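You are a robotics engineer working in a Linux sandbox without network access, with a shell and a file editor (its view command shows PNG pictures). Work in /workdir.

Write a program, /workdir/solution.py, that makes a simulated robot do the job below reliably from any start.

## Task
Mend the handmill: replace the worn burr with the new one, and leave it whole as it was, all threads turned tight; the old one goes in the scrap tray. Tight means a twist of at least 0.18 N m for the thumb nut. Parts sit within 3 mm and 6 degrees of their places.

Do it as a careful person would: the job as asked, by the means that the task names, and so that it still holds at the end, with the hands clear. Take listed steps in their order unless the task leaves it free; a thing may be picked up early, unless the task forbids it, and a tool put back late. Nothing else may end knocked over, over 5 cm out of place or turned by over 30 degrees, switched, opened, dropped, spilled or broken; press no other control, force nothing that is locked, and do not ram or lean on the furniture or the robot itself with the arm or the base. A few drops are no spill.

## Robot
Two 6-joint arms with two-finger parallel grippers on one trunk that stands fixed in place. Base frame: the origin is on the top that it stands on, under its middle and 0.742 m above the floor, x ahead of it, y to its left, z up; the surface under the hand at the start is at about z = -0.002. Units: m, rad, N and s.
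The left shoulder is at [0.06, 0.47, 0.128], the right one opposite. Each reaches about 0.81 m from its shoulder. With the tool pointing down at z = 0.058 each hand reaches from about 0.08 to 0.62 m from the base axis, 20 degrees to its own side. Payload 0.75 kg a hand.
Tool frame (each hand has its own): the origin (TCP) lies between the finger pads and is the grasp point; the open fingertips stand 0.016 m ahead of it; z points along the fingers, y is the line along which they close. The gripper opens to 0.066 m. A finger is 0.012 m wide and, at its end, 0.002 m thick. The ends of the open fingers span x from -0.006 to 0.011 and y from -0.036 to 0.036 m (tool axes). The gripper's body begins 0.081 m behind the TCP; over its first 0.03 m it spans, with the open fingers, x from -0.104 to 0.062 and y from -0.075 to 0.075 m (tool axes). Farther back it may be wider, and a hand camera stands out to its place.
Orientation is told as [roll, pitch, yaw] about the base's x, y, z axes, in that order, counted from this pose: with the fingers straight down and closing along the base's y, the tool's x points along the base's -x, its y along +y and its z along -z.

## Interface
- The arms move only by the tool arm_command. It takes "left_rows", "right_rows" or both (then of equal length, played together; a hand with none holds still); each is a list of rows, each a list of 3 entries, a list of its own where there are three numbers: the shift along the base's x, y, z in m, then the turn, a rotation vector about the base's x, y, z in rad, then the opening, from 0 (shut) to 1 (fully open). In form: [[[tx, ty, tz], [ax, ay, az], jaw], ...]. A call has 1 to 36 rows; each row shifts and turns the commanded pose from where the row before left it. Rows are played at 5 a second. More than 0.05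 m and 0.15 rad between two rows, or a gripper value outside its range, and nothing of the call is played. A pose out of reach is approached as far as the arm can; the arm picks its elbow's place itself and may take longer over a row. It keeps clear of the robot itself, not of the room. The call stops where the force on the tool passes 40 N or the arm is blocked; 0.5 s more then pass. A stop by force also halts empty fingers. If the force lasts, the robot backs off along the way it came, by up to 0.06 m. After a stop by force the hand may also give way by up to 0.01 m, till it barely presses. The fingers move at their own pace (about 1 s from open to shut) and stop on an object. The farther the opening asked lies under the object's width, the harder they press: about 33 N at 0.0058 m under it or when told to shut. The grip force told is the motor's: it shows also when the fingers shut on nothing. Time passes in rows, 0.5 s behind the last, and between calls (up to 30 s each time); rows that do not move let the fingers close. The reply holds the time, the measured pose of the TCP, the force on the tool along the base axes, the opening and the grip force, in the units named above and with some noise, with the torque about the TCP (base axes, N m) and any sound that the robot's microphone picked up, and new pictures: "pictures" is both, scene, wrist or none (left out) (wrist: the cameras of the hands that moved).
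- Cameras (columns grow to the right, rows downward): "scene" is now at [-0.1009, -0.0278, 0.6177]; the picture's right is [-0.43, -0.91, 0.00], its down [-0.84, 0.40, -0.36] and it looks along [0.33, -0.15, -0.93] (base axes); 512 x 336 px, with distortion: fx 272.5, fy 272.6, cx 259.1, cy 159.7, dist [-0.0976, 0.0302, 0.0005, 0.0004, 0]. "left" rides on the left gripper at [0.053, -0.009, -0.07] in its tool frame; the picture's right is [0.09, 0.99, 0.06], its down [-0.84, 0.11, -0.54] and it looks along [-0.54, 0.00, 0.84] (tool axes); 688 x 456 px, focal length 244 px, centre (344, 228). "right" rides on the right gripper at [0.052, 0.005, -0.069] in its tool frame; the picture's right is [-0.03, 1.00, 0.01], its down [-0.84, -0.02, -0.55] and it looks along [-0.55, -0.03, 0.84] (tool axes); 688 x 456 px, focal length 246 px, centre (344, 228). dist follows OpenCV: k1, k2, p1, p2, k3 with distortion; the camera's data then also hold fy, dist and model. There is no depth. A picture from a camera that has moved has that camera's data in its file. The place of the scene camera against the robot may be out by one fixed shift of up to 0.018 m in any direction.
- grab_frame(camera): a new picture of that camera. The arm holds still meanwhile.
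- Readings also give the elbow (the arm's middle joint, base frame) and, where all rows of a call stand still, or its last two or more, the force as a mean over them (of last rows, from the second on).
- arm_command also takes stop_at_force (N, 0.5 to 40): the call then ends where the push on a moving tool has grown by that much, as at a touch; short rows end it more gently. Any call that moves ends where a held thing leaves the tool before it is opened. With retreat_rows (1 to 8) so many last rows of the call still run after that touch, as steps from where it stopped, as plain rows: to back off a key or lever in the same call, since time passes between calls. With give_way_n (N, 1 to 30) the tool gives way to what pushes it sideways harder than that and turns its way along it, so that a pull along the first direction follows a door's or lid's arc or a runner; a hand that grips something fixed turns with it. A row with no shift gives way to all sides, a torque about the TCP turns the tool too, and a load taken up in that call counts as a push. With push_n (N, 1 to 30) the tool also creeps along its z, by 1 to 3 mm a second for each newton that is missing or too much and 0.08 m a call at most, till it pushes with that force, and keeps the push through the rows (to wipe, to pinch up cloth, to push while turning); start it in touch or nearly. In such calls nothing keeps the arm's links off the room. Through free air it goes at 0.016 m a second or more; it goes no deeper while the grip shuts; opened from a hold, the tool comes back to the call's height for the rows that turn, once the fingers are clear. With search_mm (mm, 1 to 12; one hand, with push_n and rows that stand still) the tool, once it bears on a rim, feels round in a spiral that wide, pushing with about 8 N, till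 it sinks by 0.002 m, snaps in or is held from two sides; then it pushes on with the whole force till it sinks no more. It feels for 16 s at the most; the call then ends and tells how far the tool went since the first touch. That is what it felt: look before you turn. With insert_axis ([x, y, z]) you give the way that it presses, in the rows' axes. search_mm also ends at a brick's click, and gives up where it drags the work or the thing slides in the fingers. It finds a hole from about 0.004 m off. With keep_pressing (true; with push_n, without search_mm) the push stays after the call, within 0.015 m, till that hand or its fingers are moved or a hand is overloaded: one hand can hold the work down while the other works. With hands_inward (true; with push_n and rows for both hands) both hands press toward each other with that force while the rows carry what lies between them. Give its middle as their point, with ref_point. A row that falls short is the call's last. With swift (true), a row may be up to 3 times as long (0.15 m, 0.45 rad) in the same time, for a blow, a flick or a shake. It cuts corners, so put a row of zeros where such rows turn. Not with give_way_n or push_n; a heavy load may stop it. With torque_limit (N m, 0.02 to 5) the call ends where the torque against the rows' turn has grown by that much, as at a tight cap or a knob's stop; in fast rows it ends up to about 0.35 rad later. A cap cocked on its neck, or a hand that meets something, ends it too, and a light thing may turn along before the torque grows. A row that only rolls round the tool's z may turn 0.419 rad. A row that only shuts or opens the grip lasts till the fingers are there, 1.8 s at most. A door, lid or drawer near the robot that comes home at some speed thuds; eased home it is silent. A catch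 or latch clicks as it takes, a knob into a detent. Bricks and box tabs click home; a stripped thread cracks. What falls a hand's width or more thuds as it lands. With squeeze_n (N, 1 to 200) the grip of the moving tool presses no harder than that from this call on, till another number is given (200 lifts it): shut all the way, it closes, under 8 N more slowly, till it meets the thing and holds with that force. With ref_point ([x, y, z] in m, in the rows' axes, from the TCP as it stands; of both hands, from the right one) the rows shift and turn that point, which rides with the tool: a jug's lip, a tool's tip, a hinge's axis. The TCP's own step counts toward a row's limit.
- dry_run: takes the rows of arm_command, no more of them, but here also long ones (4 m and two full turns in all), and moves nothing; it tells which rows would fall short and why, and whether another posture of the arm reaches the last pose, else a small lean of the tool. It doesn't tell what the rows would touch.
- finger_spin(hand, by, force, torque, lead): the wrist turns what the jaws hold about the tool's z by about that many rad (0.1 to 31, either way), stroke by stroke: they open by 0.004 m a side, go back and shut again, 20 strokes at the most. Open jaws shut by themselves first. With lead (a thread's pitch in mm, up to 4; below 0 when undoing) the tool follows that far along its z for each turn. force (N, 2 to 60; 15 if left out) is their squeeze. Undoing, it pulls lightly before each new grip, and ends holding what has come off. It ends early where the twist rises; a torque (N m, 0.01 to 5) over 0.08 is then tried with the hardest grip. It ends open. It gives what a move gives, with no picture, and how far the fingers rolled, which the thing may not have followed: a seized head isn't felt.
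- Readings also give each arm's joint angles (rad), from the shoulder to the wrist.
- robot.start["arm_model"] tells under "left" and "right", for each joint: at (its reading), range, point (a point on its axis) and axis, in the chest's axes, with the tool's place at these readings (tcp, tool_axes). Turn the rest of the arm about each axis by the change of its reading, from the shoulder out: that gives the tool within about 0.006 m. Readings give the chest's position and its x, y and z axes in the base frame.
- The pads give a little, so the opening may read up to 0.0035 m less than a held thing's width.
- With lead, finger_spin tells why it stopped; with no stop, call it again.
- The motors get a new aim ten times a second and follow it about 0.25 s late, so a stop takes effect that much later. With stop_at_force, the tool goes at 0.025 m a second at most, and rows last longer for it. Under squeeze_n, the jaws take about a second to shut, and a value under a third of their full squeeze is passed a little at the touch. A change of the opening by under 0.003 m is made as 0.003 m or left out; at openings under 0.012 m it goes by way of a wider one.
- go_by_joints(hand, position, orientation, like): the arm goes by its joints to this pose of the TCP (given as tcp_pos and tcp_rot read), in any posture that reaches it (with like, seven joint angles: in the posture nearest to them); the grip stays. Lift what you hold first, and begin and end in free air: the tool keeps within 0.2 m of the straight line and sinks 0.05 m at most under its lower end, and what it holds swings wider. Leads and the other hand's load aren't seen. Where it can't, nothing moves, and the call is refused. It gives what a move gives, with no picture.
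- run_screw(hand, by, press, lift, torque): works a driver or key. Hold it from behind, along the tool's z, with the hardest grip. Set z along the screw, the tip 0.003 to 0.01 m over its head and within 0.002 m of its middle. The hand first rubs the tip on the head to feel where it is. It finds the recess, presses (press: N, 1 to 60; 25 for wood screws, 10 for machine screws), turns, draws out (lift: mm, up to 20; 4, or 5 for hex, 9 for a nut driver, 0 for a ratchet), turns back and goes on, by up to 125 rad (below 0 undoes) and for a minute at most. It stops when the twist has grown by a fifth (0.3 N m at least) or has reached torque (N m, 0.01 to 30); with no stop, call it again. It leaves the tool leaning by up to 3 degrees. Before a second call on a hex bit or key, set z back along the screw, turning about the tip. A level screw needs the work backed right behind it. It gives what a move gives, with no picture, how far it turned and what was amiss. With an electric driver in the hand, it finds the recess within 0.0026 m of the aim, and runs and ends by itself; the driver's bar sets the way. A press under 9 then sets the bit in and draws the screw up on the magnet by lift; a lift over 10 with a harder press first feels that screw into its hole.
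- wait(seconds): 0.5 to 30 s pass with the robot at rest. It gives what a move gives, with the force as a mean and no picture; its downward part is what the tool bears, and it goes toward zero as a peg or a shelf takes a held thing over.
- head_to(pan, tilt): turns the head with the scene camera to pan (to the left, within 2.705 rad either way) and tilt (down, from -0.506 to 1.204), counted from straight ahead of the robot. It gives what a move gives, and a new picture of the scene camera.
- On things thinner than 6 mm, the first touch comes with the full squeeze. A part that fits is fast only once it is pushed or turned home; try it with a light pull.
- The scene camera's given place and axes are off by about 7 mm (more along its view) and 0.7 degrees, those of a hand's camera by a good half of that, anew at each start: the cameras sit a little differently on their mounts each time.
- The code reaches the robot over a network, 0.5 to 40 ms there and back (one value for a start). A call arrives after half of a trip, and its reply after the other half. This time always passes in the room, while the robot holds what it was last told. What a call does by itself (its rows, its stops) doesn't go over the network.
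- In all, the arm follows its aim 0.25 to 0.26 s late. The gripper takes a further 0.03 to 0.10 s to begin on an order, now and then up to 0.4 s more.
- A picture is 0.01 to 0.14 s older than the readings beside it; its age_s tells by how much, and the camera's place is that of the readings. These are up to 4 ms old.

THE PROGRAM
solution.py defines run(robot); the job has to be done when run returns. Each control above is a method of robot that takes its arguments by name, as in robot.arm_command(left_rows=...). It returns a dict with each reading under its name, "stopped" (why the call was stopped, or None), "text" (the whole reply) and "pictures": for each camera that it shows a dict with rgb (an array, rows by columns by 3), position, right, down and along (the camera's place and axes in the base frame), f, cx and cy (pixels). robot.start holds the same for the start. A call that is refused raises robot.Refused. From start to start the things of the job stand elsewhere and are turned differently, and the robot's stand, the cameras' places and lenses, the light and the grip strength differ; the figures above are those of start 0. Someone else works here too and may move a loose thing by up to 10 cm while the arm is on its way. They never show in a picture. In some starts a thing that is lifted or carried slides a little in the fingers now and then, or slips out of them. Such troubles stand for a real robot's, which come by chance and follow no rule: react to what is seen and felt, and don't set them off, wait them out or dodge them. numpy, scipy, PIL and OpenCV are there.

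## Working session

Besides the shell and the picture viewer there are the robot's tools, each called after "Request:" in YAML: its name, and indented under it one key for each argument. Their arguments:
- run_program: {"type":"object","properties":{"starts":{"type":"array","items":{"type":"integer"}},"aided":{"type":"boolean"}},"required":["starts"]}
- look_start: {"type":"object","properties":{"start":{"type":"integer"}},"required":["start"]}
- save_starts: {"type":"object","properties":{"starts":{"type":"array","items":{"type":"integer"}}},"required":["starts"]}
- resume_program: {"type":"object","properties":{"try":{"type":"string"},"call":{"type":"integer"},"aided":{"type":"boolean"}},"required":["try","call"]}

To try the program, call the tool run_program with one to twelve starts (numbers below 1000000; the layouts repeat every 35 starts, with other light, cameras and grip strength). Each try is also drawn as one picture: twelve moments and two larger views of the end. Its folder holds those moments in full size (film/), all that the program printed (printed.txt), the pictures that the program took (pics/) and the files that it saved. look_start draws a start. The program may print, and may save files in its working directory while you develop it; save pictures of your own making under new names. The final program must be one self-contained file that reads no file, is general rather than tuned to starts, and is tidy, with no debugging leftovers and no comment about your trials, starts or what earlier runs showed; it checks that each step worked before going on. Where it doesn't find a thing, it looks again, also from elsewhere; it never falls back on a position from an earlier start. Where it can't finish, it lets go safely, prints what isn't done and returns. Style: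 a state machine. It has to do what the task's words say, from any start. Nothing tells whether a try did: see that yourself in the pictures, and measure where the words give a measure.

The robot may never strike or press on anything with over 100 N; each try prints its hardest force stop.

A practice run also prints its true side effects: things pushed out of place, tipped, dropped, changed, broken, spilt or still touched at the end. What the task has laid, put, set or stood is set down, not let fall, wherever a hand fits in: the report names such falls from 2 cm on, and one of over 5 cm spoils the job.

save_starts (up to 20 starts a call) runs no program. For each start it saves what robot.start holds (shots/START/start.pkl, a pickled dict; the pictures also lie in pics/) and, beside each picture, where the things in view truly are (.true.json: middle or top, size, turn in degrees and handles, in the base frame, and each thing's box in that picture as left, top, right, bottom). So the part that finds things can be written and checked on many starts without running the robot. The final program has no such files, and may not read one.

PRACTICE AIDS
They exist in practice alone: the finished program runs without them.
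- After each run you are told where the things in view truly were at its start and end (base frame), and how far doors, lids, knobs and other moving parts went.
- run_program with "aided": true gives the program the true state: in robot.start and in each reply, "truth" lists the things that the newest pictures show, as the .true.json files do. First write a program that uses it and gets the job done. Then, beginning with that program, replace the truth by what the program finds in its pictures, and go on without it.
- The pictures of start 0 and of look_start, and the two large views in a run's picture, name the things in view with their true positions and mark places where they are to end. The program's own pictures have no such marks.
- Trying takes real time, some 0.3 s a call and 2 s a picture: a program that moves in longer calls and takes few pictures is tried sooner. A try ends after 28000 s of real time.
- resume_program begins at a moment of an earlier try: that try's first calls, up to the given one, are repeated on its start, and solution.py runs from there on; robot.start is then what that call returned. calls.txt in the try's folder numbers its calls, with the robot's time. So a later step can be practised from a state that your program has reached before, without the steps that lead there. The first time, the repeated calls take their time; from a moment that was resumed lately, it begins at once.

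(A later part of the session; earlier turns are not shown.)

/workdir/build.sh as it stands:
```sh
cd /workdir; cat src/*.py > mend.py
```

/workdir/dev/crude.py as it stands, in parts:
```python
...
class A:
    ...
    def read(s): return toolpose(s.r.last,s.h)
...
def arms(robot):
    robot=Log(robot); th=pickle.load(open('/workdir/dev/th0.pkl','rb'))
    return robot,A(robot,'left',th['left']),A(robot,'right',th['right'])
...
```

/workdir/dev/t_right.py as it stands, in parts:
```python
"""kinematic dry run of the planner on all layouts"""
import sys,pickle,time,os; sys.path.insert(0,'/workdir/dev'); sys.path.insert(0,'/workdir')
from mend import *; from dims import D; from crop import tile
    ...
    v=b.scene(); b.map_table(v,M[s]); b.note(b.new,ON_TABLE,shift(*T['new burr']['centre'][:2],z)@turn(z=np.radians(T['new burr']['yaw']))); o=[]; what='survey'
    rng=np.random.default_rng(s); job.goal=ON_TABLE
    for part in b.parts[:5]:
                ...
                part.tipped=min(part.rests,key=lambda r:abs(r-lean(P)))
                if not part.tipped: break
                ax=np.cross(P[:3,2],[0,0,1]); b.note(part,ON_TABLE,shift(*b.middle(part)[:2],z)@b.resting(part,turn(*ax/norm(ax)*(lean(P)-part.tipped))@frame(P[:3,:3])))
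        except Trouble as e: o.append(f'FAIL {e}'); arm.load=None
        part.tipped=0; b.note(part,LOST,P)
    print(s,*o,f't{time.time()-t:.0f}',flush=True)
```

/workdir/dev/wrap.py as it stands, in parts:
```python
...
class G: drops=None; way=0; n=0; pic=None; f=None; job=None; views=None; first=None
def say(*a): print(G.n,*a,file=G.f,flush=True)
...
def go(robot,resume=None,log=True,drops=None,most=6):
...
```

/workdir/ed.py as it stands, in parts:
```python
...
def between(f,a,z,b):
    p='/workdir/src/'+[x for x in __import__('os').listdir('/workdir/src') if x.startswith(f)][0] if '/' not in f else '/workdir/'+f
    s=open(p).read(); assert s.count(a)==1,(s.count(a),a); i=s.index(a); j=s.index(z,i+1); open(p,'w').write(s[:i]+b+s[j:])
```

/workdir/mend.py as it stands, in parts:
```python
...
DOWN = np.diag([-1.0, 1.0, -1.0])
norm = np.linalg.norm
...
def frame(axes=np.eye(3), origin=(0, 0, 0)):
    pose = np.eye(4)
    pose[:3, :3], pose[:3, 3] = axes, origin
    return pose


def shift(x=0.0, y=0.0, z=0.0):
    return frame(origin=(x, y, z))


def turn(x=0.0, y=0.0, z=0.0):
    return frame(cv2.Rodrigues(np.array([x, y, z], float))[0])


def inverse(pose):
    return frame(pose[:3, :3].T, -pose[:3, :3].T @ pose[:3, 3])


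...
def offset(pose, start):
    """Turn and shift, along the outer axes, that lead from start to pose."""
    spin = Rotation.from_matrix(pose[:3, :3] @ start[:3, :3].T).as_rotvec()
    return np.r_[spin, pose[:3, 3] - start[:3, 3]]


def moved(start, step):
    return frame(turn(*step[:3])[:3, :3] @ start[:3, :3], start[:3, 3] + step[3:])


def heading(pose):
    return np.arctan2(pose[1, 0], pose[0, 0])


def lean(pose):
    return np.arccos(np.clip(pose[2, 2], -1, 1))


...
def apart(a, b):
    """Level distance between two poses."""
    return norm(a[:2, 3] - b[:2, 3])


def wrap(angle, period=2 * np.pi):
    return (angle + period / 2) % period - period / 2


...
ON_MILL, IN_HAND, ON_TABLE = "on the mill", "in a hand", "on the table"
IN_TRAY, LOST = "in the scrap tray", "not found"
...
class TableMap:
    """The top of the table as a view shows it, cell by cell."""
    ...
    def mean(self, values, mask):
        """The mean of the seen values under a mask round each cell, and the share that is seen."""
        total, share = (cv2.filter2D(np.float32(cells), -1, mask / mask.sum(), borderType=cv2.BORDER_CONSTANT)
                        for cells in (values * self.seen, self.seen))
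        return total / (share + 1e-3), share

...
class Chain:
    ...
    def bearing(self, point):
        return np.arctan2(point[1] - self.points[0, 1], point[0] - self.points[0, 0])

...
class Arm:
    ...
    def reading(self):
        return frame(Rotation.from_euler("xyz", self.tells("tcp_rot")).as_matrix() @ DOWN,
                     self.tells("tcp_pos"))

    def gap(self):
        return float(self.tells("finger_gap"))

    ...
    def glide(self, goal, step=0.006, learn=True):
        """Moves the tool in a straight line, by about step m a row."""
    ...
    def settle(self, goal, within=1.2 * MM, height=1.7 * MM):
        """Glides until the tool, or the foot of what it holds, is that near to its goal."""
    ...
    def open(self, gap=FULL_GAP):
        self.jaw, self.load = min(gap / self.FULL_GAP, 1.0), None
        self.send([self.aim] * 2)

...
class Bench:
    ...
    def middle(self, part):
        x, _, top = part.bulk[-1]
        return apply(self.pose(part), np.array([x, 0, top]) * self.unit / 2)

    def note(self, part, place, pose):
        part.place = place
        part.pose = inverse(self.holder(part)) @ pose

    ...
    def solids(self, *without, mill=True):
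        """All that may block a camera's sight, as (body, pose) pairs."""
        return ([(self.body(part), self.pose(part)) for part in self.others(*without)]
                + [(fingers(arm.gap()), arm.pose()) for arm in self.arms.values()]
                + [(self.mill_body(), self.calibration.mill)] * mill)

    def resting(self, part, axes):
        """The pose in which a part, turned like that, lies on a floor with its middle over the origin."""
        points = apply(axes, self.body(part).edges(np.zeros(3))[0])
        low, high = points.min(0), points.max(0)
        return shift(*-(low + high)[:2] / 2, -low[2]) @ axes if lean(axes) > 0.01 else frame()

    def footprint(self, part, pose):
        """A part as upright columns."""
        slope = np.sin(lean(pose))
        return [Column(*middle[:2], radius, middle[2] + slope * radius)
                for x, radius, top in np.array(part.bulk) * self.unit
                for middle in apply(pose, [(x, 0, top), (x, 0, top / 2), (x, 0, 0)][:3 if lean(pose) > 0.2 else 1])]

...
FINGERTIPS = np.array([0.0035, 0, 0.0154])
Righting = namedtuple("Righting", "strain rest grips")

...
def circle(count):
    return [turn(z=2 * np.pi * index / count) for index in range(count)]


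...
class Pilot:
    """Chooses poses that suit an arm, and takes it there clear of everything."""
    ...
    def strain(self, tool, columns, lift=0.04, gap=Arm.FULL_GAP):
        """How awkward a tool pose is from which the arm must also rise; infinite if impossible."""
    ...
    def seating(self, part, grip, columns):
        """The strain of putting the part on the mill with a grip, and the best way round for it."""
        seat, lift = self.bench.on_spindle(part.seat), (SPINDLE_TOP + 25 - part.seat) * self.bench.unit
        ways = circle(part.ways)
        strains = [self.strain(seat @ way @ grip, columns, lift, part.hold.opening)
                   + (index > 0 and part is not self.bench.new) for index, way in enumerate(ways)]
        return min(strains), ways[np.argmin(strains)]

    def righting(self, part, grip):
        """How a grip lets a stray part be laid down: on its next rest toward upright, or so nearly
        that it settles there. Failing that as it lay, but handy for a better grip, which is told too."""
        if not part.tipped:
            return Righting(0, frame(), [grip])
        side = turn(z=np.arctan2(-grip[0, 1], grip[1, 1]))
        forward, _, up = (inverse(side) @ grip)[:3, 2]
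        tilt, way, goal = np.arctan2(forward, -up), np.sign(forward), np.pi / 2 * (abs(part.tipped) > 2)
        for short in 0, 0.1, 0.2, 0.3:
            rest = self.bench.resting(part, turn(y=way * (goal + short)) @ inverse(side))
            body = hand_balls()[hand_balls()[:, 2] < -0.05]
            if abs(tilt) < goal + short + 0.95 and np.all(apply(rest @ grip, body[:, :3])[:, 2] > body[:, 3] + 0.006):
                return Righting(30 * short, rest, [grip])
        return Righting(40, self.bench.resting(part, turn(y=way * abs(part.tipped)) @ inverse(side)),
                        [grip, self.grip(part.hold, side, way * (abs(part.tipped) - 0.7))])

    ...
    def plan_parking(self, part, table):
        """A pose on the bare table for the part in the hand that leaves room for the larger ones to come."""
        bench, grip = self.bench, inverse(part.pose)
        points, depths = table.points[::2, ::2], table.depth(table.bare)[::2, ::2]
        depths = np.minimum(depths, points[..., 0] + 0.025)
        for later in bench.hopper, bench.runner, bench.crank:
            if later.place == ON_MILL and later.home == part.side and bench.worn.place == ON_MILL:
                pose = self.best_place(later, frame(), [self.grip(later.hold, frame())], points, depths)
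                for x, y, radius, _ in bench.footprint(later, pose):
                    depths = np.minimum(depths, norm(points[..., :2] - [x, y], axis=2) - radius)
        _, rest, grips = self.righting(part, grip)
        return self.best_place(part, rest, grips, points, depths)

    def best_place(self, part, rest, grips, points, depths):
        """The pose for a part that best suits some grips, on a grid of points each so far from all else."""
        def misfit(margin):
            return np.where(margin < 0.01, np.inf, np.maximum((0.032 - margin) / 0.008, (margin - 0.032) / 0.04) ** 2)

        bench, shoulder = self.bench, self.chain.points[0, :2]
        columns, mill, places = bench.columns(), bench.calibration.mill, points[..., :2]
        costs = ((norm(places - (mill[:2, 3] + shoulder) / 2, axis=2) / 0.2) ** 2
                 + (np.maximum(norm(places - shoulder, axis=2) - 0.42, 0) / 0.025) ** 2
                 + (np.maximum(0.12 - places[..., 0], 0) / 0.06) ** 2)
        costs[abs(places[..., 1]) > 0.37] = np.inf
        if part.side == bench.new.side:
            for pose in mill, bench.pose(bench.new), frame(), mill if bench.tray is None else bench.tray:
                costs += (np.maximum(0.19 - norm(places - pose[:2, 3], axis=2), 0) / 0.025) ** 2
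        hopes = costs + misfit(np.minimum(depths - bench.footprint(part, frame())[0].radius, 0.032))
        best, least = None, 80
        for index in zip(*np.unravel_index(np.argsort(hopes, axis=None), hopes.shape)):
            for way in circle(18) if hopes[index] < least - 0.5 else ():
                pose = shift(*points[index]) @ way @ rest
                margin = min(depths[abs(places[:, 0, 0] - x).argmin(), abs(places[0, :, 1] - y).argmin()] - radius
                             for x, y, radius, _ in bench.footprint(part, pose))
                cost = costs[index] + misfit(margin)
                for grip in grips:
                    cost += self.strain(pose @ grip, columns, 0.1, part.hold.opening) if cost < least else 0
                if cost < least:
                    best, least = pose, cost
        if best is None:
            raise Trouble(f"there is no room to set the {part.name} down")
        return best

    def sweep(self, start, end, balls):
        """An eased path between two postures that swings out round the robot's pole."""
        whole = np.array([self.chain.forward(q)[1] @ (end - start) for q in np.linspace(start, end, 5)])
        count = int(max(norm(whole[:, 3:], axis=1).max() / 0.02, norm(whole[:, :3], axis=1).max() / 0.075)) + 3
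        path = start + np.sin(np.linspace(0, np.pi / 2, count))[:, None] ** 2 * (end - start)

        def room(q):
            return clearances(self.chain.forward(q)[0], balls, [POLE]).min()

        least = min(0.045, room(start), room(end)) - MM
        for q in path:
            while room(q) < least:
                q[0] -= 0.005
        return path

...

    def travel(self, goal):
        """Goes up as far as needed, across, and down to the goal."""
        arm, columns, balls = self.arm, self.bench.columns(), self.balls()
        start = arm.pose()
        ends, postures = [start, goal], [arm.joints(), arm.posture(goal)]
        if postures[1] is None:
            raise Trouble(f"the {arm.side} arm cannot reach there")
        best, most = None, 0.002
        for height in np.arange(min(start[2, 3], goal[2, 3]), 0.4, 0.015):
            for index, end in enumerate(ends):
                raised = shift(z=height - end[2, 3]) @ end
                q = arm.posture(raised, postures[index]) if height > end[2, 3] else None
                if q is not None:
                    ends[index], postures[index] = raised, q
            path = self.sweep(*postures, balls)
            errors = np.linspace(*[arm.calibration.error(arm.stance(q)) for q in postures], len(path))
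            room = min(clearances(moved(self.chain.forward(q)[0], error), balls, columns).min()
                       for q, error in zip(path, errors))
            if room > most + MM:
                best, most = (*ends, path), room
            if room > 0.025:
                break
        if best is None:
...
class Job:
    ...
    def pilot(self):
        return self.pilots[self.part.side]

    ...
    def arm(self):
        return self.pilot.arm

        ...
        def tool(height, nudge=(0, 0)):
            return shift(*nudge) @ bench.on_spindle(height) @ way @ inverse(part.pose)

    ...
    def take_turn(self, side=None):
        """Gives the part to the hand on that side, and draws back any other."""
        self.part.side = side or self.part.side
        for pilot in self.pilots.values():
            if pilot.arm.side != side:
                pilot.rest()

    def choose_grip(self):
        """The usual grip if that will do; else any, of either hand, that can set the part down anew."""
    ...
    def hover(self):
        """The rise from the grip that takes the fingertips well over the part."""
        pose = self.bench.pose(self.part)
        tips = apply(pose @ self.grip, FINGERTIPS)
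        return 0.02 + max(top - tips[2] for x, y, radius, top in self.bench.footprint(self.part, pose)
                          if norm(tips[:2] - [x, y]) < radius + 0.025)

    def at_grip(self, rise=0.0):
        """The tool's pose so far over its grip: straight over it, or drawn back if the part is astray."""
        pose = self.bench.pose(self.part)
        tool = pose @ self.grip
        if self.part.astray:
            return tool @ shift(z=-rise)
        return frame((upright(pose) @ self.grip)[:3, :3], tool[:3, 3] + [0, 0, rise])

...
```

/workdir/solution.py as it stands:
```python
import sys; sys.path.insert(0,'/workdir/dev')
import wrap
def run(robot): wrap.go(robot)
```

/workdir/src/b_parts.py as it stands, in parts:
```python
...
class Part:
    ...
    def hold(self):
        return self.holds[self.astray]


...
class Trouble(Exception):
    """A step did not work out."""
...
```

```bash
cd /workdir && python3 - <<'EOF'
import sys; sys.path.insert(0,'/workdir'); from ed import *
between('e',"    def best_place(","    def sweep(",'''    def remoteness(self, part, places):
        """How ill each place suits a part: far from the hands that need it, or in the way of the burrs."""
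        bench, mill = self.bench, self.bench.calibration.mill
        shoulders = [bench.arms[side].chain.points[0, :2] for side in {self.arm.side, part.home}]
        reach = 0.42 if self.arm.side == part.home else 0.58
        costs = ((norm(places - (mill[:2, 3] + np.mean(shoulders, axis=0)) / 2, axis=2) / 0.2) ** 2
                 + sum((np.maximum(norm(places - shoulder, axis=2) - reach, 0) / 0.025) ** 2 for shoulder in shoulders)
                 + (np.maximum(0.12 - places[..., 0], 0) / 0.06) ** 2)
        if self.arm.side == part.home == bench.new.home:
            for pose in mill, bench.pose(bench.new), frame(), mill if bench.tray is None else bench.tray:
                costs += (np.maximum(0.19 - norm(places - pose[:2, 3], axis=2), 0) / 0.025) ** 2
        return np.where(abs(places[..., 1]) > 0.37, np.inf, costs)

    def stretch(self, point, columns):
        """The strain of reaching out to a point on the table."""
        place = shift(*point + [0, 0, 0.02]) @ turn(z=self.chain.bearing(point))
        return min(self.strain(place @ turn(y=-tilt) @ frame(DOWN), columns, 0.1) for tilt in (0.35, 0.7))

    def best_place(self, part, rest, grips, points, depths):
        """The pose for a part that best suits some grips, on a grid of points each so far from all else."""
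        def misfit(margin):
            return np.where(margin < 0.01, np.inf, np.maximum((0.032 - margin) / 0.008, (margin - 0.032) / 0.04) ** 2)

        bench, places = self.bench, points[..., :2]
        columns, costs, owner = bench.columns(), self.remoteness(part, places), Pilot(bench, bench.arms[part.home])
        hopes = costs + misfit(np.minimum(depths - bench.footprint(part, frame())[0].radius, 0.032))
        best, least = None, 80
        for index in zip(*np.unravel_index(np.argsort(hopes, axis=None), hopes.shape)):
            if hopes[index] > least - 0.5:
                break
            if owner.arm is not self.arm:
                costs[index] += owner.stretch(points[index], columns)
            for way in circle(18):
                pose = shift(*points[index]) @ way @ rest
                margin = min(depths[abs(places[:, 0, 0] - x).argmin(), abs(places[0, :, 1] - y).argmin()] - radius
                             for x, y, radius, _ in bench.footprint(part, pose))
                cost = costs[index] + misfit(margin)
                for grip in grips:
                    cost += self.strain(pose @ grip, columns, 0.1, part.hold.opening) if cost < least else 0
                if cost < least:
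                    best, least = pose, cost
        if best is None:
            raise Trouble(f"there is no room to set the {part.name} down")
        return best

''')
sub('e',"""        if not part.tipped:
            return Righting(0, frame(), [grip])
        side = turn(z=np.arctan2(-grip[0, 1], grip[1, 1]))
        forward, _, up = (inverse(side) @ grip)[:3, 2]
        tilt, way, goal = np.arctan2(forward, -up), np.sign(forward), np.pi / 2 * (abs(part.tipped) > 2)
""","""        side = turn(z=np.arctan2(-grip[0, 1], grip[1, 1]))
        forward, _, up = (inverse(side) @ grip)[:3, 2]
        tilt, way, goal = np.arctan2(forward, -up), np.sign(forward), np.pi / 2 * (abs(part.tipped) > 2)
        if not part.tipped:
            return Righting(50 * (abs(tilt) - 0.6) ** 2 * (self.arm.side != part.home), frame(), [grip])
""")
s=open('dev/t_right.py').read()
i=s.index("    rng=np.random.default_rng(s)")
open('dev/t_right.py','w').write(s[:i]+'''    rng=np.random.default_rng(s+100); job.goal=ON_TABLE; job.take_turn(); keep=dict(b.link.robot.r)
    for part in b.parts[:5]:
      for rest in list(part.rests):
        while True:
            P=shift(*b.calibration.mill[:3,3])@turn(z=rng.uniform(0,6.3))@shift(x=rng.uniform(.1,.22))@turn(z=rng.uniform(0,6.3))@b.resting(part,turn(x=rest))
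            c=b.columns(part)
            if P[0,3]>0 and all((np.hypot(c[:,0]-f.x,c[:,1]-f.y)-c[:,2]).min()>f.radius for f in b.footprint(part,P)): break
        part.tipped=abs(rest); b.note(part,ON_TABLE,P); job.part=part; o=[f'{part.name[:3]}{rest:.1f} {P[:2,3]}']; t=time.time()
        b.link.robot.r.update(keep)
        for a in b.arms.values(): a.aim=a.reading()
        try:
            for k in range(6):
                job.choose_grip(); pilot=job.pilot; arm=pilot.arm
                if not part.astray: break
                w='go'; arm.open(part.hold.opening); pilot.travel(job.at_grip(job.hover())); arm.settle(job.at_grip()); l0=np.pi-lean(arm.pose()); job.hold(); arm.glide(shift(z=.04)@arm.pose())
                w='park'; v.blockers=b.solids(); P=pilot.plan_parking(part,TableMap(v,z)); pilot.travel(shift(z=.03)@P@inverse(part.pose)); arm.settle(P@inverse(part.pose))
                o.append(f'{part.side[0]} {l0:.1f}/{np.pi-lean(arm.pose()):.1f}>{lean(P):.1f} {P[:2,3]}'); b.note(part,ON_TABLE,P); arm.open(part.hold.opening); arm.glide(shift(z=job.hover())@arm.pose())
                part.tipped=min(part.rests,key=lambda r:abs(r-lean(P))); w='next'
                ax=np.cross(P[:3,2],[0,0,1])+1e-9; b.note(part,ON_TABLE,shift(*b.middle(part)[:2],z)@b.resting(part,turn(*ax/norm(ax)*(lean(P)-part.tipped))@frame(P[:3,:3])) if part.tipped else shift(*P[:2,3],z)@turn(z=heading(P)))
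            else: o.append('FAIL loop')
        except Trouble as e: o.append(f'FAIL {w} {e}'); job.arm.load=None
        part.tipped=0; part.astray=False; b.note(part,LOST,P)
        print(s,*o,f't{time.time()-t:.0f}',flush=True)
''')
EOF
sh build.sh; export OMP_NUM_THREADS=1 OPENBLAS_NUM_THREADS=1; (timeout 560 python3 dev/t_right.py 'range(0,16)' > /tmp/r1.txt 2>&1 &) ; time timeout 560 python3 dev/t_right.py 'range(16,35)' > /tmp/r2.txt 2>&1; cat /tmp/r1.txt /tmp/r2.txt | wc -l;  cat /tmp/r1.txt /tmp/r2.txt | grep -E 'FAIL|Error| l .* r | r .* l '
```

```text
157
0 thu1.6 [ 0.26 -0.18] FAIL park the left arm finds no clear way t10
0 cra1.4 [ 0.24 -0.08] r 0.5/0.9>0.0 [ 0.2  -0.15] l 0.7/0.8>0.0 [0.11 0.17] t24
0 cra-1.4 [ 0.38 -0.02] FAIL next there is no way to grip the crank t0
0 run0.0 [0.23 0.24] FAIL park the right arm finds no clear way t12
0 run1.8 [0.09 0.08] l 0.2/0.0>1.8 [ 0.06 -0.08] r 1.0/0.9>0.0 [ 0.22 -0.34] t19
1 thu1.6 [ 0.04 -0.08] r 0.7/0.5>1.6 [0.33 0.01] l 0.0/0.0>1.6 [0.06 0.17] l 0.7/0.8>0.0 [0.22 0.22] l 0.5/0.5>0.0 [0.13 0.3 ] t37
1 cra-1.4 [0.06 0.11] FAIL next there is no way to grip the crank t0
2 thu3.1 [ 0.25 -0.02] FAIL park the left arm finds no clear way t9
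2 cra-1.4 [0.26 0.09] FAIL next there is no way to grip the crank t0
2 run0.0 [0.09 0.24] FAIL park the right arm finds no clear way t12
3 hop1.4 [ 0.26 -0.08] FAIL park the left arm finds no clear way t10
4 thu3.1 [ 0.14 -0.18] r 0.8/0.8>1.6 [ 0.36 -0.07] l 0.5/0.8>0.3 [0.1  0.31] t26
4 cra0.0 [ 0.16 -0.23] FAIL park the left arm finds no clear way t9
4 wor0.0 [0.06 0.08] l 0.7/0.7>0.0 [ 0.36 -0.03] FAIL next the left arm finds no clear way t5
17 thu3.1 [ 0.11 -0.07] r 0.7/0.8>1.6 [ 0.31 -0.06] l 0.6/0.8>0.2 [0.2  0.31] t11
17 cra-1.4 [0.24 0.22] FAIL next there is no way to grip the crank t0
17 run1.8 [0.25 0.23] FAIL next there is no way to grip the runner t0
18 thu3.1 [ 0.07 -0.13] r 0.7/0.8>1.6 [ 0.37 -0.03] l 0.7/0.7>1.6 [0.21 0.3 ] l 0.7/0.8>0.0 [0.2 0.3] t41
18 cra1.4 [ 0.24 -0.05] r 0.4/0.9>0.0 [ 0.1  -0.13] l 0.6/0.6>0.0 [0.21 0.23] t16
20 cra-1.4 [0.15 0.18] l 0.2/0.9>0.3 [0.21 0.36] l 0.6/0.6>0.0 [0.33 0.18] l 0.4/0.4>0.0 [0.21 0.32] l 0.4/0.5>0.0 [0.33 0.18] l 0.3/0.3>0.0 [0.22 0.32] l 0.3/0.3>0.0 [0.33 0.18] FAIL loop t7
21 thu0.0 [ 0.07 -0.05] r 0.5/0.5>0.0 [ 0.34 -0.06] l 0.2/0.2>0.0 [0.11 0.17] t6
21 cra-1.4 [0.36 0.  ] FAIL next there is no way to grip the crank t0
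21 wor1.6 [0.06 0.09] FAIL next there is no way to grip the worn burr t0
22 thu3.1 [ 0.12 -0.03] r 0.7/0.8>1.6 [0.4  0.02] l 0.5/0.8>0.3 [0.22 0.29] t14
22 cra-1.4 [0.35 0.06] FAIL next there is no way to grip the crank t0
real	9m20.012s
user	9m15.767s
sys	0m0.242s
```

```bash
cd /workdir && python3 - <<'EOF'
import sys; sys.path.insert(0,'/workdir'); from ed import *
sub('e',"""            for index, end in enumerate(ends):
                raised = shift(z=height - end[2, 3]) @ end
                q = arm.posture(raised, postures[index]) if height > end[2, 3] else None
                if q is not None:
                    ends[index], postures[index] = raised, q
""","""            ends, postures = zip(*[self.raised(end, q, height) for end, q in zip(ends, postures)])
""")
sub('e',"""    def travel(self, goal):""",'''    def raised(self, tool, q, height):
        """A pose and posture brought up toward a height: straight, or about the shoulder of a stretched arm."""
        choices = [shift(z=height - tool[2, 3]) @ tool]
        shoulder = shift(*self.chain.points[1]) @ turn(z=self.chain.bearing(tool[:3, 3]))
        if apart(tool, shoulder) > 0.48:
            choices.append(shoulder @ turn(y=-0.03) @ inverse(shoulder) @ tool)
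        for pose in choices if height > tool[2, 3] else ():
            posture = self.arm.posture(pose, q)
            if posture is not None:
                return pose, posture
        return tool, q

    def travel(self, goal):''')
sub('e','Righting = namedtuple("Righting", "strain rest grips")','Righting = namedtuple("Righting", "strain rest next_grips")')
sub('e',"(self.arm.side != part.home), frame(), [grip])","(self.arm.side != part.home), frame(), [])")
sub('e',"Righting(30 * short, rest, [grip])","Righting(30 * short, rest, [])")
sub('e',"[grip, self.grip(part.hold, side, way * (abs(part.tipped) - 0.7))])","[self.grip(part.hold, side, way * (abs(part.tipped) - 0.7))])")
sub('e',"self.best_place(later, frame(), [self.grip(later.hold, frame())], points, depths)","self.best_place(later, frame(), self.grip(later.hold, frame()), [], points, depths)")
sub('e',"""        _, rest, grips = self.righting(part, grip)
        return self.best_place(part, rest, grips, points, depths)
""","""        _, rest, next_grips = self.righting(part, grip)
        if part is bench.crank and part.astray and part.side == part.home and lean(rest) < 0.5:
            usual = [self.grip(part.holds[0], side) for side in circle(2)]
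            next_grips = [grip for grip in usual if self.seating(part, grip, bench.columns())[0] < np.inf]
        return self.best_place(part, rest, grip, next_grips, points, depths)
""")
sub('e',"def best_place(self, part, rest, grips, points, depths):\n        \"\"\"The pose for a part that best suits some grips, on a grid of points each so far from all else.\"\"\"",
 "def best_place(self, part, rest, grip, next_grips, points, depths):\n        \"\"\"The pose for a part that best suits its grip and one of the next, on a grid of points each\n        so far from all else.\"\"\"")
sub('e',"""                for grip in grips:
                    cost += self.strain(pose @ grip, columns, 0.1, part.hold.opening) if cost < least else 0
""","""                for grips in [grip], next_grips:
                    if grips and cost < least:
                        cost += min(self.strain(pose @ one, columns, 0.1, part.hold.opening) for one in grips)
""")
sub('e',"self.strain(seat @ way @ grip, columns, lift, part.hold.opening)","self.strain(seat @ way @ grip, columns, lift, part.holds[0].opening)")
EOF
sh build.sh; export OMP_NUM_THREADS=1 OPENBLAS_NUM_THREADS=1; (timeout 400 python3 dev/t_right.py '[0,2,3]' > /tmp/r1.txt 2>&1 &) ; time timeout 400 python3 dev/t_right.py '[4,20,23]' > /tmp/r2.txt 2>&1; cat /tmp/r1.txt /tmp/r2.txt | wc -l;  cat /tmp/r1.txt /tmp/r2.txt | grep -E 'FAIL|Error| l .* r | r .* l '; cat dev/base.py | head -60
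```

```text
72
0 cra1.4 [ 0.24 -0.08] r 0.5/0.9>0.0 [ 0.2  -0.15] l 0.7/0.8>0.0 [0.11 0.17] t24
0 cra-1.4 [ 0.38 -0.02] FAIL next there is no way to grip the crank t0
0 run1.8 [0.09 0.08] l 0.2/0.0>1.8 [ 0.06 -0.08] r 1.0/0.9>0.0 [ 0.22 -0.34] t20
2 cra-1.4 [0.26 0.09] FAIL next there is no way to grip the crank t0
4 thu3.1 [ 0.14 -0.18] r 0.8/0.8>1.6 [ 0.36 -0.07] l 0.5/0.8>0.3 [0.1  0.31] t26
23 thu0.0 [ 0.11 -0.03] r 0.7/0.7>0.0 [ 0.3  -0.07] l 0.2/0.2>0.0 [0.18 0.19] t13
23 thu3.1 [0.27 0.01] r 0.7/0.8>1.6 [ 0.26 -0.12] l 0.9/0.7>0.1 [0.22 0.26] t26
import numpy as np, cv2, pickle, time, os
from scipy.spatial.transform import Rotation as Rot
R0=np.diag([-1.,1,-1])
def rotm(rpy): return Rot.from_euler('xyz',rpy).as_matrix()@R0
def rpy(R): return Rot.from_matrix(R@R0.T).as_euler('xyz')
np.set_printoptions(precision=4,suppress=True,linewidth=160)
class Log:
    def __init__(s,robot):
        s._r=robot; s.start=robot.start; s.Refused=robot.Refused; s.n=0; s.last=robot.start
        s.f=open('log.pkl','wb'); s._put('start',{},robot.start)
    def _put(s,name,kw,r):
        q=dict(r); q['pictures']={c:{k:(cv2.imencode('.png',v)[1] if k=='rgb' else v) for k,v in p.items()} for c,p in (r.get('pictures') or {}).items()}
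        pickle.dump((name,kw,q),s.f); s.f.flush()
    def __getattr__(s,name):
        def call(**kw):
            r=getattr(s._r,name)(**kw); s.n+=1; s._put(name,kw,r)
            if 'left_tcp_pos' in r: s.last=r
            return r
        return call
def pose(r,hand): return np.array(r[hand+'_tcp_pos']),rotm(r[hand+'_tcp_rot'])
def extra(r):
    return [l for l in r['text'].split('\n') if not l.startswith(('left_','right_','chest','head pan','clock','left joints','right joints'))]
class Arm:
    def __init__(s,robot,hand):
        s.r=robot; s.h=hand; s.p,s.R=pose(robot.last,hand); s.jaw=1.0 if robot.last[hand+'_grasp_force']<3 else 0.0
    def sync(s): s.p,s.R=pose(s.r.last,s.h)
    def show(s,r,tag=''):
        p,R=pose(r,s.h)
        print(s.r.n,tag,s.h[0],'p',p,'err',np.round((p-s.p)*1000,1),np.round(np.degrees(Rot.from_matrix(R@s.R.T).as_rotvec()),1),'F',r[s.h+'_ft_force'],r[s.h+'_moment'],'gap',r[s.h+'_finger_gap'],r[s.h+'_grasp_force'],r['stopped'] or '',extra(r) or '')
    def move(s,p=None,R=None,jaw=None,pic=None,step=0.03,hold=0,tag='',**kw):
        p=s.p if p is None else np.array(p,float); R=s.R if R is None else R
        if jaw is not None: s.jaw=jaw
        d=p-s.p; w=Rot.from_matrix(R@s.R.T).as_rotvec()
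        n=min(36-hold,int(max(np.linalg.norm(d)/step,np.linalg.norm(w)/0.12))+1)
        rows=[[list(d/n),list(w/n),s.jaw]]*n+[[[0,0,0],[0,0,0],s.jaw]]*hold
        if pic: kw['pictures']=pic
        r=s.r.arm_command(**{s.h+'_rows':rows},**kw)
        s.p,s.R=p,R
        s.show(r,tag)
        return r
def truth(r,name):
    for t in r.get('truth') or []:
        if t['name'].startswith(name) and 'centre' in t: return t
def ptruth(r,*names):
    for n in names:
        t=truth(r,n)
        if t: print('    T',n,t['centre'],t['yaw'],t['tilt'],t['foot_top_z'])
real	5m3.341s
user	5m1.144s
sys	0m0.175s
```

```bash
cd /workdir && python3 - <<'EOF'
import sys; sys.path.insert(0,'/workdir'); from ed import *
between('dev/wrap.py',"            for row in k[key]:\n","    if r.get('pictures')","""            aim=arm.aim; left=2
            for i,row in enumerate(k[key]):
                G.way+=norm(row[0]); aim=moved(aim,np.r_[row[1],row[0]])
                if G.way>G.drops[tag]:
                    row[2]=min(1.,(arm.gap()+.012)/.066); drop=key; left-=1
                    if not left: k[key]=k[key][:i+1]; break
            if drop: say('   DROP',tag,G.drops.pop(tag)); print('(test drop)',tag)
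    r=old(s,name,**k)
    if drop:
        G.n+=1; d=offset(arm.reading(),aim); r=dict(old(s,name,**{drop:[[d[3:].tolist(),d[:3].tolist(),row[2]]]})); r['stopped']='the held thing left the tool'
""")
open('solution.py','w').write('''import sys; sys.path.insert(0,'/workdir/dev')
import wrap, numpy as np
def run(robot):
    rng=np.random.default_rng()
    tags=[(n,False) for n in ('thumb nut','crank','hopper','runner','worn burr')]+[(n,True) for n in ('new burr','runner','hopper','crank','thumb nut')]
    drops={tags[i]:rng.uniform(.03,.42) for i in [*rng.choice(5,2,replace=False),*5+rng.choice(5,2,replace=False)]}
    wrap.go(robot,drops=drops)
''')
EOF
cp solution.py dev/sol_drops.py
```

```text
(no output)
```

Request:
run_program:
  starts: [27,29,30,31,32,33,34,3]
  aided: true

```text
start 27: the program ran to its end; ended at 342 s after 155 calls; force stops 0; side effects: none; picture: runs/032_start27/film.png
truly, at the start (base frame, m): new burr middle [0.224, -0.129, 0.002], turned 10.0 degrees; runner with its shaft middle [0.188, 0.061, 0.129], turned -84.0 degrees; brass hopper middle [0.188, 0.061, 0.109], turned -84.0 degrees; crank middle [0.193, 0.019, 0.179], turned -84.0 degrees; thumb nut middle [0.188, 0.061, 0.182], turned -178.0 degrees; scrap tray top [0.121, -0.283, 0.0], turned -74.0 degrees; scrap tray middle [0.121, -0.283, 0.007], turned -74.0 degrees; leaflet middle [0.475, 0.335, 0.132], turned -85.0 degrees; sealed herb jar middle [0.584, -0.105, 0.068], turned -80.0 degrees; sealed herb jar middle [0.59, -0.306, 0.068], turned -115.0 degrees
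truly, at the end (base frame, m): new burr middle [0.224, -0.129, 0.002], turned 10.0 degrees; runner with its shaft middle [0.187, 0.061, 0.129], turned -84.0 degrees; brass hopper middle [0.188, 0.061, 0.109], turned -84.0 degrees; crank middle [0.345, 0.195, 0.019], turned 49.0 degrees; thumb nut middle [0.198, 0.202, 0.004], turned 170.0 degrees; scrap tray top [0.121, -0.283, 0.0], turned -74.0 degrees; leaflet middle [0.477, 0.336, 0.132], turned -85.0 degrees; scrap tray middle [0.121, -0.283, 0.007], turned -74.0 degrees
(test drop) ('crank', False)
Trouble: the crank slipped out of the fingers.
Trouble: there is no way to grip the crank.
Trouble: there is no way to grip the crank.
Trouble: there is no way to grip the crank.
Trouble: there is no way to grip the crank.
Trouble: there is no way to grip the crank.
Trouble: there is no way to grip the crank.
Not done: putting the crank on the table; it is on the table.
Not done: putting the hopper on the table; it is on the mill.
Not done: putting the runner on the table; it is on the mill.
Not done: putting the worn burr in the scrap tray; it is on the mill.
Not done: putting the new burr on the mill; it is on the table.
Not done: putting the runner on the mill; it is on the mill.
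Not done: putting the hopper on the mill; it is on the mill.
Not done: putting the crank on the mill; it is on the table.
Not done: putting the thumb nut on the mill; it is on the table.

start 29: the program ran to its end; ended at 659 s after 357 calls; force stops 0; side effects: none; picture: runs/032_start29/film.png
truly, at the start (base frame, m): new burr middle [0.364, -0.06, 0.0], turned -128.0 degrees; runner with its shaft middle [0.173, 0.051, 0.127], turned -85.0 degrees; brass hopper middle [0.173, 0.051, 0.107], turned -85.0 degrees; crank middle [0.177, 0.009, 0.177], turned -85.0 degrees; thumb nut middle [0.173, 0.051, 0.181], turned -86.0 degrees; scrap tray top [0.245, -0.353, -0.002], turned -58.0 degrees; leaflet middle [0.405, 0.323, 0.129], turned -83.0 degrees; scrap tray middle [0.245, -0.353, 0.005], turned -58.0 degrees; sealed herb jar middle [0.557, -0.138, 0.066], turned -62.0 degrees; sealed herb jar middle [0.567, -0.3, 0.066], turned -59.0 degrees
truly, at the end (base frame, m): new burr middle [0.364, -0.06, 0.0], turned -128.0 degrees; runner with its shaft middle [0.132, -0.122, 0.036], turned -100.0 degrees; brass hopper middle [0.155, 0.229, 0.036], turned -31.0 degrees; crank middle [0.048, 0.143, 0.016], turned -122.0 degrees; thumb nut middle [0.078, 0.302, 0.002], turned -87.0 degrees; worn burr middle [0.248, -0.352, 0.004], turned 60.0 degrees; scrap tray top [0.245, -0.353, -0.002], turned -58.0 degrees; leaflet middle [0.405, 0.323, 0.129], turned -83.0 degrees; scrap tray middle [0.245, -0.353, 0.005], turned -58.0 degrees; sealed herb jar middle [0.567, -0.3, 0.066], turned -59.0 degrees
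(test drop) ('thumb nut', False)
Trouble: the thumb nut slipped out of the fingers.
Trouble: the thumb nut is not between the fingers.
Trouble: the thumb nut is not between the fingers.
Trouble: the hopper slipped out of the fingers.
(test drop) ('worn burr', False)
Trouble: the worn burr slipped out of the fingers.
Trouble: there is no way to grip the new burr.
Trouble: there is no way to grip the new burr.
Trouble: there is no way to grip the new burr.
Trouble: there is no way to grip the new burr.
Trouble: there is no way to grip the new burr.
Trouble: there is no way to grip the new burr.
Trouble: there is no way to grip the new burr.
Not done: putting the new burr on the mill; it is on the table.
Not done: putting the runner on the mill; it is on the table.
Not done: putting the hopper on the mill; it is on the table.
Not done: putting the crank on the mill; it is on the table.
Not done: putting the thumb nut on the mill; it is on the table.

start 30: the program ran to its end; ended at 803 s after 448 calls; force stops 0; side effects: none; picture: runs/032_start30/film.png
truly, at the start (base frame, m): new burr middle [0.352, -0.332, 0.002], turned -47.0 degrees; runner with its shaft middle [0.197, 0.021, 0.123], turned -95.0 degrees; brass hopper middle [0.197, 0.021, 0.104], turned -95.0 degrees; crank middle [0.194, -0.018, 0.174], turned -95.0 degrees; thumb nut middle [0.197, 0.021, 0.172], turned -95.0 degrees; scrap tray top [0.024, -0.301, 0.0], turned -83.0 degrees; sealed herb jar middle [0.49, -0.383, 0.068], turned -135.0 degrees; sealed herb jar middle [0.543, -0.24, 0.068], turned -49.0 degrees; sealed herb jar middle [0.503, -0.511, 0.068], turned -101.0 degrees; leaflet middle [0.513, 0.22, 0.121], turned -97.0 degrees; scrap tray middle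 [0.024, -0.301, 0.007], turned -83.0 degrees
truly, at the end (base frame, m): new burr middle [0.352, -0.332, 0.002], turned -47.0 degrees; runner with its shaft middle [0.357, -0.117, 0.014], turned 95.0 degrees; brass hopper middle [0.124, 0.239, 0.037], turned -84.0 degrees; crank middle [0.237, 0.185, 0.018], turned -60.0 degrees; thumb nut middle [0.17, 0.157, 0.003], turned -45.0 degrees; worn burr middle [0.197, 0.021, 0.076], turned -95.0 degrees; scrap tray top [0.024, -0.301, 0.0], turned -83.0 degrees; sealed herb jar middle [0.49, -0.383, 0.068], turned -135.0 degrees; scrap tray middle [0.024, -0.301, 0.007], turned -83.0 degrees; sealed herb jar middle [0.503, -0.511, 0.068], turned -101.0 degrees; leaflet middle [0.513, 0.22, 0.121], turned -97.0 degrees; sealed herb jar middle [0.543, -0.24, 0.068], turned -49.0 degrees
(test drop) ('thumb nut', False)
Trouble: the thumb nut slipped out of the fingers.
(test drop) ('crank', False)
Trouble: the crank slipped out of the fingers.
Trouble: the crank slipped out of the fingers.
Trouble: the crank slipped out of the fingers.
Trouble: the crank slipped out of the fingers.
Trouble: the runner slipped out of the fingers.
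Trouble: the fingers missed the runner.
Trouble: the fingers missed the runner.
Trouble: the fingers missed the runner.
Trouble: the fingers missed the runner.
Trouble: the right arm was held up: stopped in row 2 (right hand): the held thing left the tool; the commanded pose is now the measured one.
Trouble: the fingers missed the runner.
Not done: putting the runner on the table; it is on the table.
Not done: putting the worn burr in the scrap tray; it is on the mill.
Not done: putting the new burr on the mill; it is on the table.
Not done: putting the runner on the mill; it is on the table.
Not done: putting the hopper on the mill; it is on the table.
Not done: putting the crank on the mill; it is on the table.
Not done: putting the thumb nut on the mill; it is on the table.

start 31: the program ran to its end; ended at 1376 s after 708 calls; force stops 2, the hardest at 43 N; side effects: quern hopper was dropped, not set down; quern crank was dropped, not set down; picture: runs/032_start31/film.png
truly, at the start (base frame, m): new burr middle [0.211, -0.099, -0.003], turned -126.0 degrees; runner with its shaft middle [0.175, 0.076, 0.117], turned -95.0 degrees; brass hopper middle [0.175, 0.076, 0.099], turned -95.0 degrees; crank middle [0.172, 0.038, 0.168], turned -95.0 degrees; thumb nut middle [0.175, 0.076, 0.166], turned -95.0 degrees; scrap tray top [0.206, -0.319, -0.005], turned 135.0 degrees; sealed herb jar middle [0.487, -0.206, 0.067], turned -96.0 degrees; scrap tray middle [0.206, -0.319, 0.002], turned 135.0 degrees; leaflet middle [0.433, 0.334, 0.122], turned -85.0 degrees; sealed herb jar middle [0.521, -0.326, 0.067], turned -90.0 degrees
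truly, at the end (base frame, m): new burr middle [0.175, 0.076, 0.071], turned 171.0 degrees; runner with its shaft middle [0.175, 0.076, 0.117], turned -108.0 degrees; brass hopper middle [0.218, 0.485, 0.031], turned 128.0 degrees; crank middle [0.042, 0.087, 0.012], turned -40.0 degrees; thumb nut middle [0.044, 0.292, -0.002], turned 99.0 degrees; worn burr middle [0.207, -0.319, 0.001], turned 14.0 degrees; scrap tray top [0.206, -0.318, -0.005], turned 135.0 degrees; leaflet middle [0.433, 0.334, 0.122], turned -85.0 degrees; scrap tray middle [0.206, -0.318, 0.002], turned 135.0 degrees; sealed herb jar middle [0.455, -0.457, 0.067], turned -74.0 degrees; sealed herb jar middle [0.521, -0.326, 0.067], turned -90.0 degrees; sealed herb jar middle [0.487, -0.206, 0.067], turned -96.0 degrees
(test drop) ('thumb nut', False)
Trouble: the thumb nut slipped out of the fingers.
(test drop) ('crank', False)
Trouble: the crank slipped out of the fingers.
Trouble: the crank slipped out of the fingers.
(test drop) ('new burr', True)
Trouble: the new burr slipped out of the fingers.
(test drop) ('hopper', True)
Trouble: the hopper slipped out of the fingers.
Trouble: the hopper is not to be seen.
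Trouble: the left arm was held up: stopped in row 1 (left hand): the force on the tool passed its limit at 40 N (the readings are from after the stop); the commanded pose is now the measured one.
Trouble: the left arm was held up: stopped in row 5 (left hand): the force on the tool passed its limit at 43 N (the readings are from after the stop); the commanded pose is now the measured one.
Trouble: the fingers missed the hopper.
Trouble: the hopper is not between the fingers.
Trouble: the fingers missed the hopper.
Not done: putting the hopper on the mill; it is on the table.
Not done: putting the crank on the mill; it is on the table.
Not done: putting the thumb nut on the mill; it is on the table.

start 32: the program ran to its end; ended at 623 s after 318 calls; force stops 0; side effects: none; picture: runs/032_start32/film.png
truly, at the start (base frame, m): new burr middle [0.225, -0.12, 0.005], turned 163.0 degrees; runner with its shaft middle [0.145, 0.074, 0.137], turned -92.0 degrees; brass hopper middle [0.145, 0.074, 0.116], turned -92.0 degrees; crank middle [0.143, 0.03, 0.189], turned -92.0 degrees; thumb nut middle [0.145, 0.074, 0.192], turned 177.0 degrees; scrap tray top [0.015, -0.265, 0.003], turned -80.0 degrees; sealed herb jar middle [0.45, -0.196, 0.074], turned -61.0 degrees; sealed herb jar middle [0.483, -0.312, 0.074], turned -70.0 degrees; leaflet middle [0.407, 0.374, 0.142], turned -91.0 degrees; sealed herb jar middle [0.511, -0.453, 0.074], turned -14.0 degrees
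truly, at the end (base frame, m): new burr middle [0.225, -0.124, 0.005], turned 160.0 degrees; runner with its shaft middle [0.28, 0.054, 0.018], turned 150.0 degrees; brass hopper middle [0.046, 0.26, 0.043], turned 116.0 degrees; crank middle [0.21, 0.269, 0.022], turned -65.0 degrees; thumb nut middle [0.243, 0.193, 0.007], turned -28.0 degrees; worn burr middle [0.145, 0.074, 0.086], turned -92.0 degrees; scrap tray top [0.015, -0.265, 0.003], turned -80.0 degrees; leaflet middle [0.407, 0.374, 0.142], turned -91.0 degrees; sealed herb jar middle [0.483, -0.312, 0.074], turned -70.0 degrees; sealed herb jar middle [0.45, -0.196, 0.074], turned -61.0 degrees; sealed herb jar middle [0.511, -0.453, 0.074], turned -14.0 degrees; scrap tray middle [0.015, -0.265, 0.009], turned -80.0 degrees
(test drop) ('hopper', False)
Trouble: the hopper slipped out of the fingers.
(test drop) ('runner', False)
Trouble: the runner slipped out of the fingers.
Trouble: the runner slipped out of the fingers.
Trouble: the fingers missed the runner.
Trouble: the fingers missed the runner.
Trouble: the runner slipped out of the fingers.
Trouble: the fingers missed the runner.
Trouble: the fingers missed the runner.
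Not done: putting the runner on the table; it is on the table.
Not done: putting the worn burr in the scrap tray; it is on the mill.
Not done: putting the new burr on the mill; it is on the table.
Not done: putting the runner on the mill; it is on the table.
Not done: putting the hopper on the mill; it is on the table.
Not done: putting the crank on the mill; it is on the table.
Not done: putting the thumb nut on the mill; it is on the table.

start 33: the program ran to its end; ended at 1177 s after 666 calls; force stops 0; side effects: quern hopper was dropped, not set down; quern burr was dropped, not set down; quern crank was dropped, not set down; picture: runs/032_start33/film.png
truly, at the start (base frame, m): new burr middle [0.222, -0.186, 0.006], turned 136.0 degrees; runner with its shaft middle [0.151, 0.06, 0.133], turned -91.0 degrees; brass hopper middle [0.151, 0.06, 0.113], turned -91.0 degrees; crank middle [0.15, 0.019, 0.186], turned -91.0 degrees; thumb nut middle [0.151, 0.06, 0.185], turned 62.0 degrees; scrap tray top [0.085, -0.206, 0.003], turned -82.0 degrees; leaflet middle [0.469, 0.29, 0.132], turned -89.0 degrees; sealed herb jar middle [0.486, -0.194, 0.077], turned -124.0 degrees; scrap tray middle [0.085, -0.206, 0.01], turned -82.0 degrees; sealed herb jar middle [0.475, -0.315, 0.077], turned -90.0 degrees
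truly, at the end (base frame, m): runner with its shaft middle [0.151, 0.061, 0.133], turned -87.0 degrees; brass hopper middle [0.151, 0.06, 0.113], turned -39.0 degrees; crank middle [0.152, 0.02, 0.187], turned -88.0 degrees; thumb nut middle [0.151, 0.06, 0.185], turned -23.0 degrees; worn burr middle [0.088, -0.207, 0.01], turned 165.0 degrees; scrap tray top [0.085, -0.206, 0.003], turned -82.0 degrees; leaflet middle [0.469, 0.29, 0.132], turned -89.0 degrees; sealed herb jar middle [0.475, -0.315, 0.077], turned -90.0 degrees; sealed herb jar middle [0.506, -0.437, 0.077], turned -75.0 degrees; scrap tray middle [0.085, -0.206, 0.01], turned -82.0 degrees; sealed herb jar middle [0.486, -0.194, 0.077], turned -124.0 degrees
(test drop) ('crank', False)
Trouble: the crank slipped out of the fingers.
(test drop) ('hopper', False)
Trouble: the hopper slipped out of the fingers.
(test drop) ('new burr', True)
Trouble: the new burr slipped out of the fingers.
(test drop) ('hopper', True)
Trouble: the hopper slipped out of the fingers.
The thumb nut took a twist of 0.35 N m.
The handmill is mended.

start 34: the program ran to its end; ended at 1141 s after 626 calls; force stops 0; side effects: quern nut is still touched; picture: runs/032_start34/film.png
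truly, at the start (base frame, m): new burr middle [0.263, -0.246, 0.005], turned 168.0 degrees; runner with its shaft middle [0.172, 0.05, 0.138], turned -91.0 degrees; brass hopper middle [0.172, 0.05, 0.117], turned -91.0 degrees; crank middle [0.171, 0.007, 0.193], turned -91.0 degrees; thumb nut middle [0.172, 0.05, 0.193], turned 89.0 degrees; scrap tray top [0.139, -0.307, 0.002], turned -108.0 degrees; leaflet middle [0.389, 0.265, 0.122], turned -73.0 degrees; sealed herb jar middle [0.481, -0.346, 0.073], turned -32.0 degrees; sealed herb jar middle [0.533, -0.173, 0.073], turned -116.0 degrees; scrap tray middle [0.139, -0.307, 0.008], turned -108.0 degrees; sealed herb jar middle [0.498, -0.489, 0.073], turned -62.0 degrees
truly, at the end (base frame, m): runner with its shaft middle [0.173, 0.05, 0.138], turned -91.0 degrees; brass hopper middle [0.173, 0.049, 0.117], turned -100.0 degrees; crank middle [0.172, 0.005, 0.191], turned -91.0 degrees; thumb nut middle [0.188, 0.156, 0.006], turned 140.0 degrees; worn burr middle [0.14, -0.305, 0.008], turned -1.0 degrees; scrap tray top [0.139, -0.307, 0.002], turned -108.0 degrees; leaflet middle [0.389, 0.265, 0.122], turned -73.0 degrees; scrap tray middle [0.139, -0.307, 0.008], turned -108.0 degrees; sealed herb jar middle [0.481, -0.346, 0.073], turned -32.0 degrees; sealed herb jar middle [0.498, -0.489, 0.073], turned -62.0 degrees
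(test drop) ('crank', False)
Trouble: the crank slipped out of the fingers.
(test drop) ('runner', False)
Trouble: the runner slipped out of the fingers.
Trouble: the new burr is not where it was.
(test drop) ('crank', True)
Trouble: the crank slipped out of the fingers.
(test drop) ('thumb nut', True)
Trouble: the thumb nut slipped out of the fingers.
Trouble: the left arm cannot reach there.
Trouble: the left arm cannot reach there.
Trouble: the left arm cannot reach there.
Trouble: the left arm cannot reach there.
Trouble: the left arm cannot reach there.
Trouble: the left arm cannot reach there.
Not done: putting the thumb nut on the mill; it is in a hand.

start 3: the program ran to its end; ended at 1193 s after 594 calls; force stops 0; side effects: quern burr old was dropped, not set down; quern hopper was dropped, not set down; quern crank was dropped, not set down; picture: runs/032_start3/film.png
truly, at the start (base frame, m): new burr middle [0.22, -0.175, 0.005], turned 123.0 degrees; runner with its shaft middle [0.172, 0.054, 0.125], turned -85.0 degrees; brass hopper middle [0.172, 0.054, 0.106], turned -85.0 degrees; crank middle [0.175, 0.016, 0.176], turned -85.0 degrees; thumb nut middle [0.172, 0.054, 0.174], turned -85.0 degrees; scrap tray top [0.063, -0.291, 0.002], turned -95.0 degrees; leaflet middle [0.351, 0.312, 0.14], turned -81.0 degrees; sealed herb jar middle [0.581, -0.134, 0.073], turned -47.0 degrees; sealed herb jar middle [0.581, -0.284, 0.073], turned -80.0 degrees; scrap tray middle [0.063, -0.291, 0.009], turned -95.0 degrees; sealed herb jar middle [0.577, -0.408, 0.073], turned -34.0 degrees
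truly, at the end (base frame, m): new burr middle [0.172, 0.055, 0.078], turned 6.0 degrees; runner with its shaft middle [0.172, 0.055, 0.125], turned 5.0 degrees; brass hopper middle [0.168, 0.344, 0.037], turned 156.0 degrees; crank middle [0.034, 0.118, 0.02], turned -60.0 degrees; thumb nut middle [0.133, 0.307, 0.006], turned 94.0 degrees; worn burr middle [0.062, -0.265, 0.008], turned -74.0 degrees; scrap tray top [0.063, -0.278, 0.002], turned -94.0 degrees; leaflet middle [0.352, 0.312, 0.14], turned -81.0 degrees; scrap tray middle [0.063, -0.278, 0.009], turned -94.0 degrees
(test drop) ('crank', False)
Trouble: the crank slipped out of the fingers.
Trouble: the runner slipped out of the fingers.
Trouble: the worn burr slipped out of the fingers.
(test drop) ('worn burr', False)
Trouble: the worn burr slipped out of the fingers.
Trouble: the runner is not where it was.
(test drop) ('runner', True)
Trouble: the runner slipped out of the fingers.
(test drop) ('hopper', True)
Trouble: the hopper slipped out of the fingers.
Trouble: the hopper is not to be seen.
Trouble: the hopper is not to be seen.
Trouble: the hopper is not to be seen.
Trouble: the left arm was held up: out of reach.
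Trouble: the left arm was held up: out of reach.
Trouble: the left arm was held up: out of reach.
Not done: putting the hopper on the mill; it is on the table.
Not done: putting the crank on the mill; it is on the table.
Not done: putting the thumb nut on the mill; it is on the table.
```

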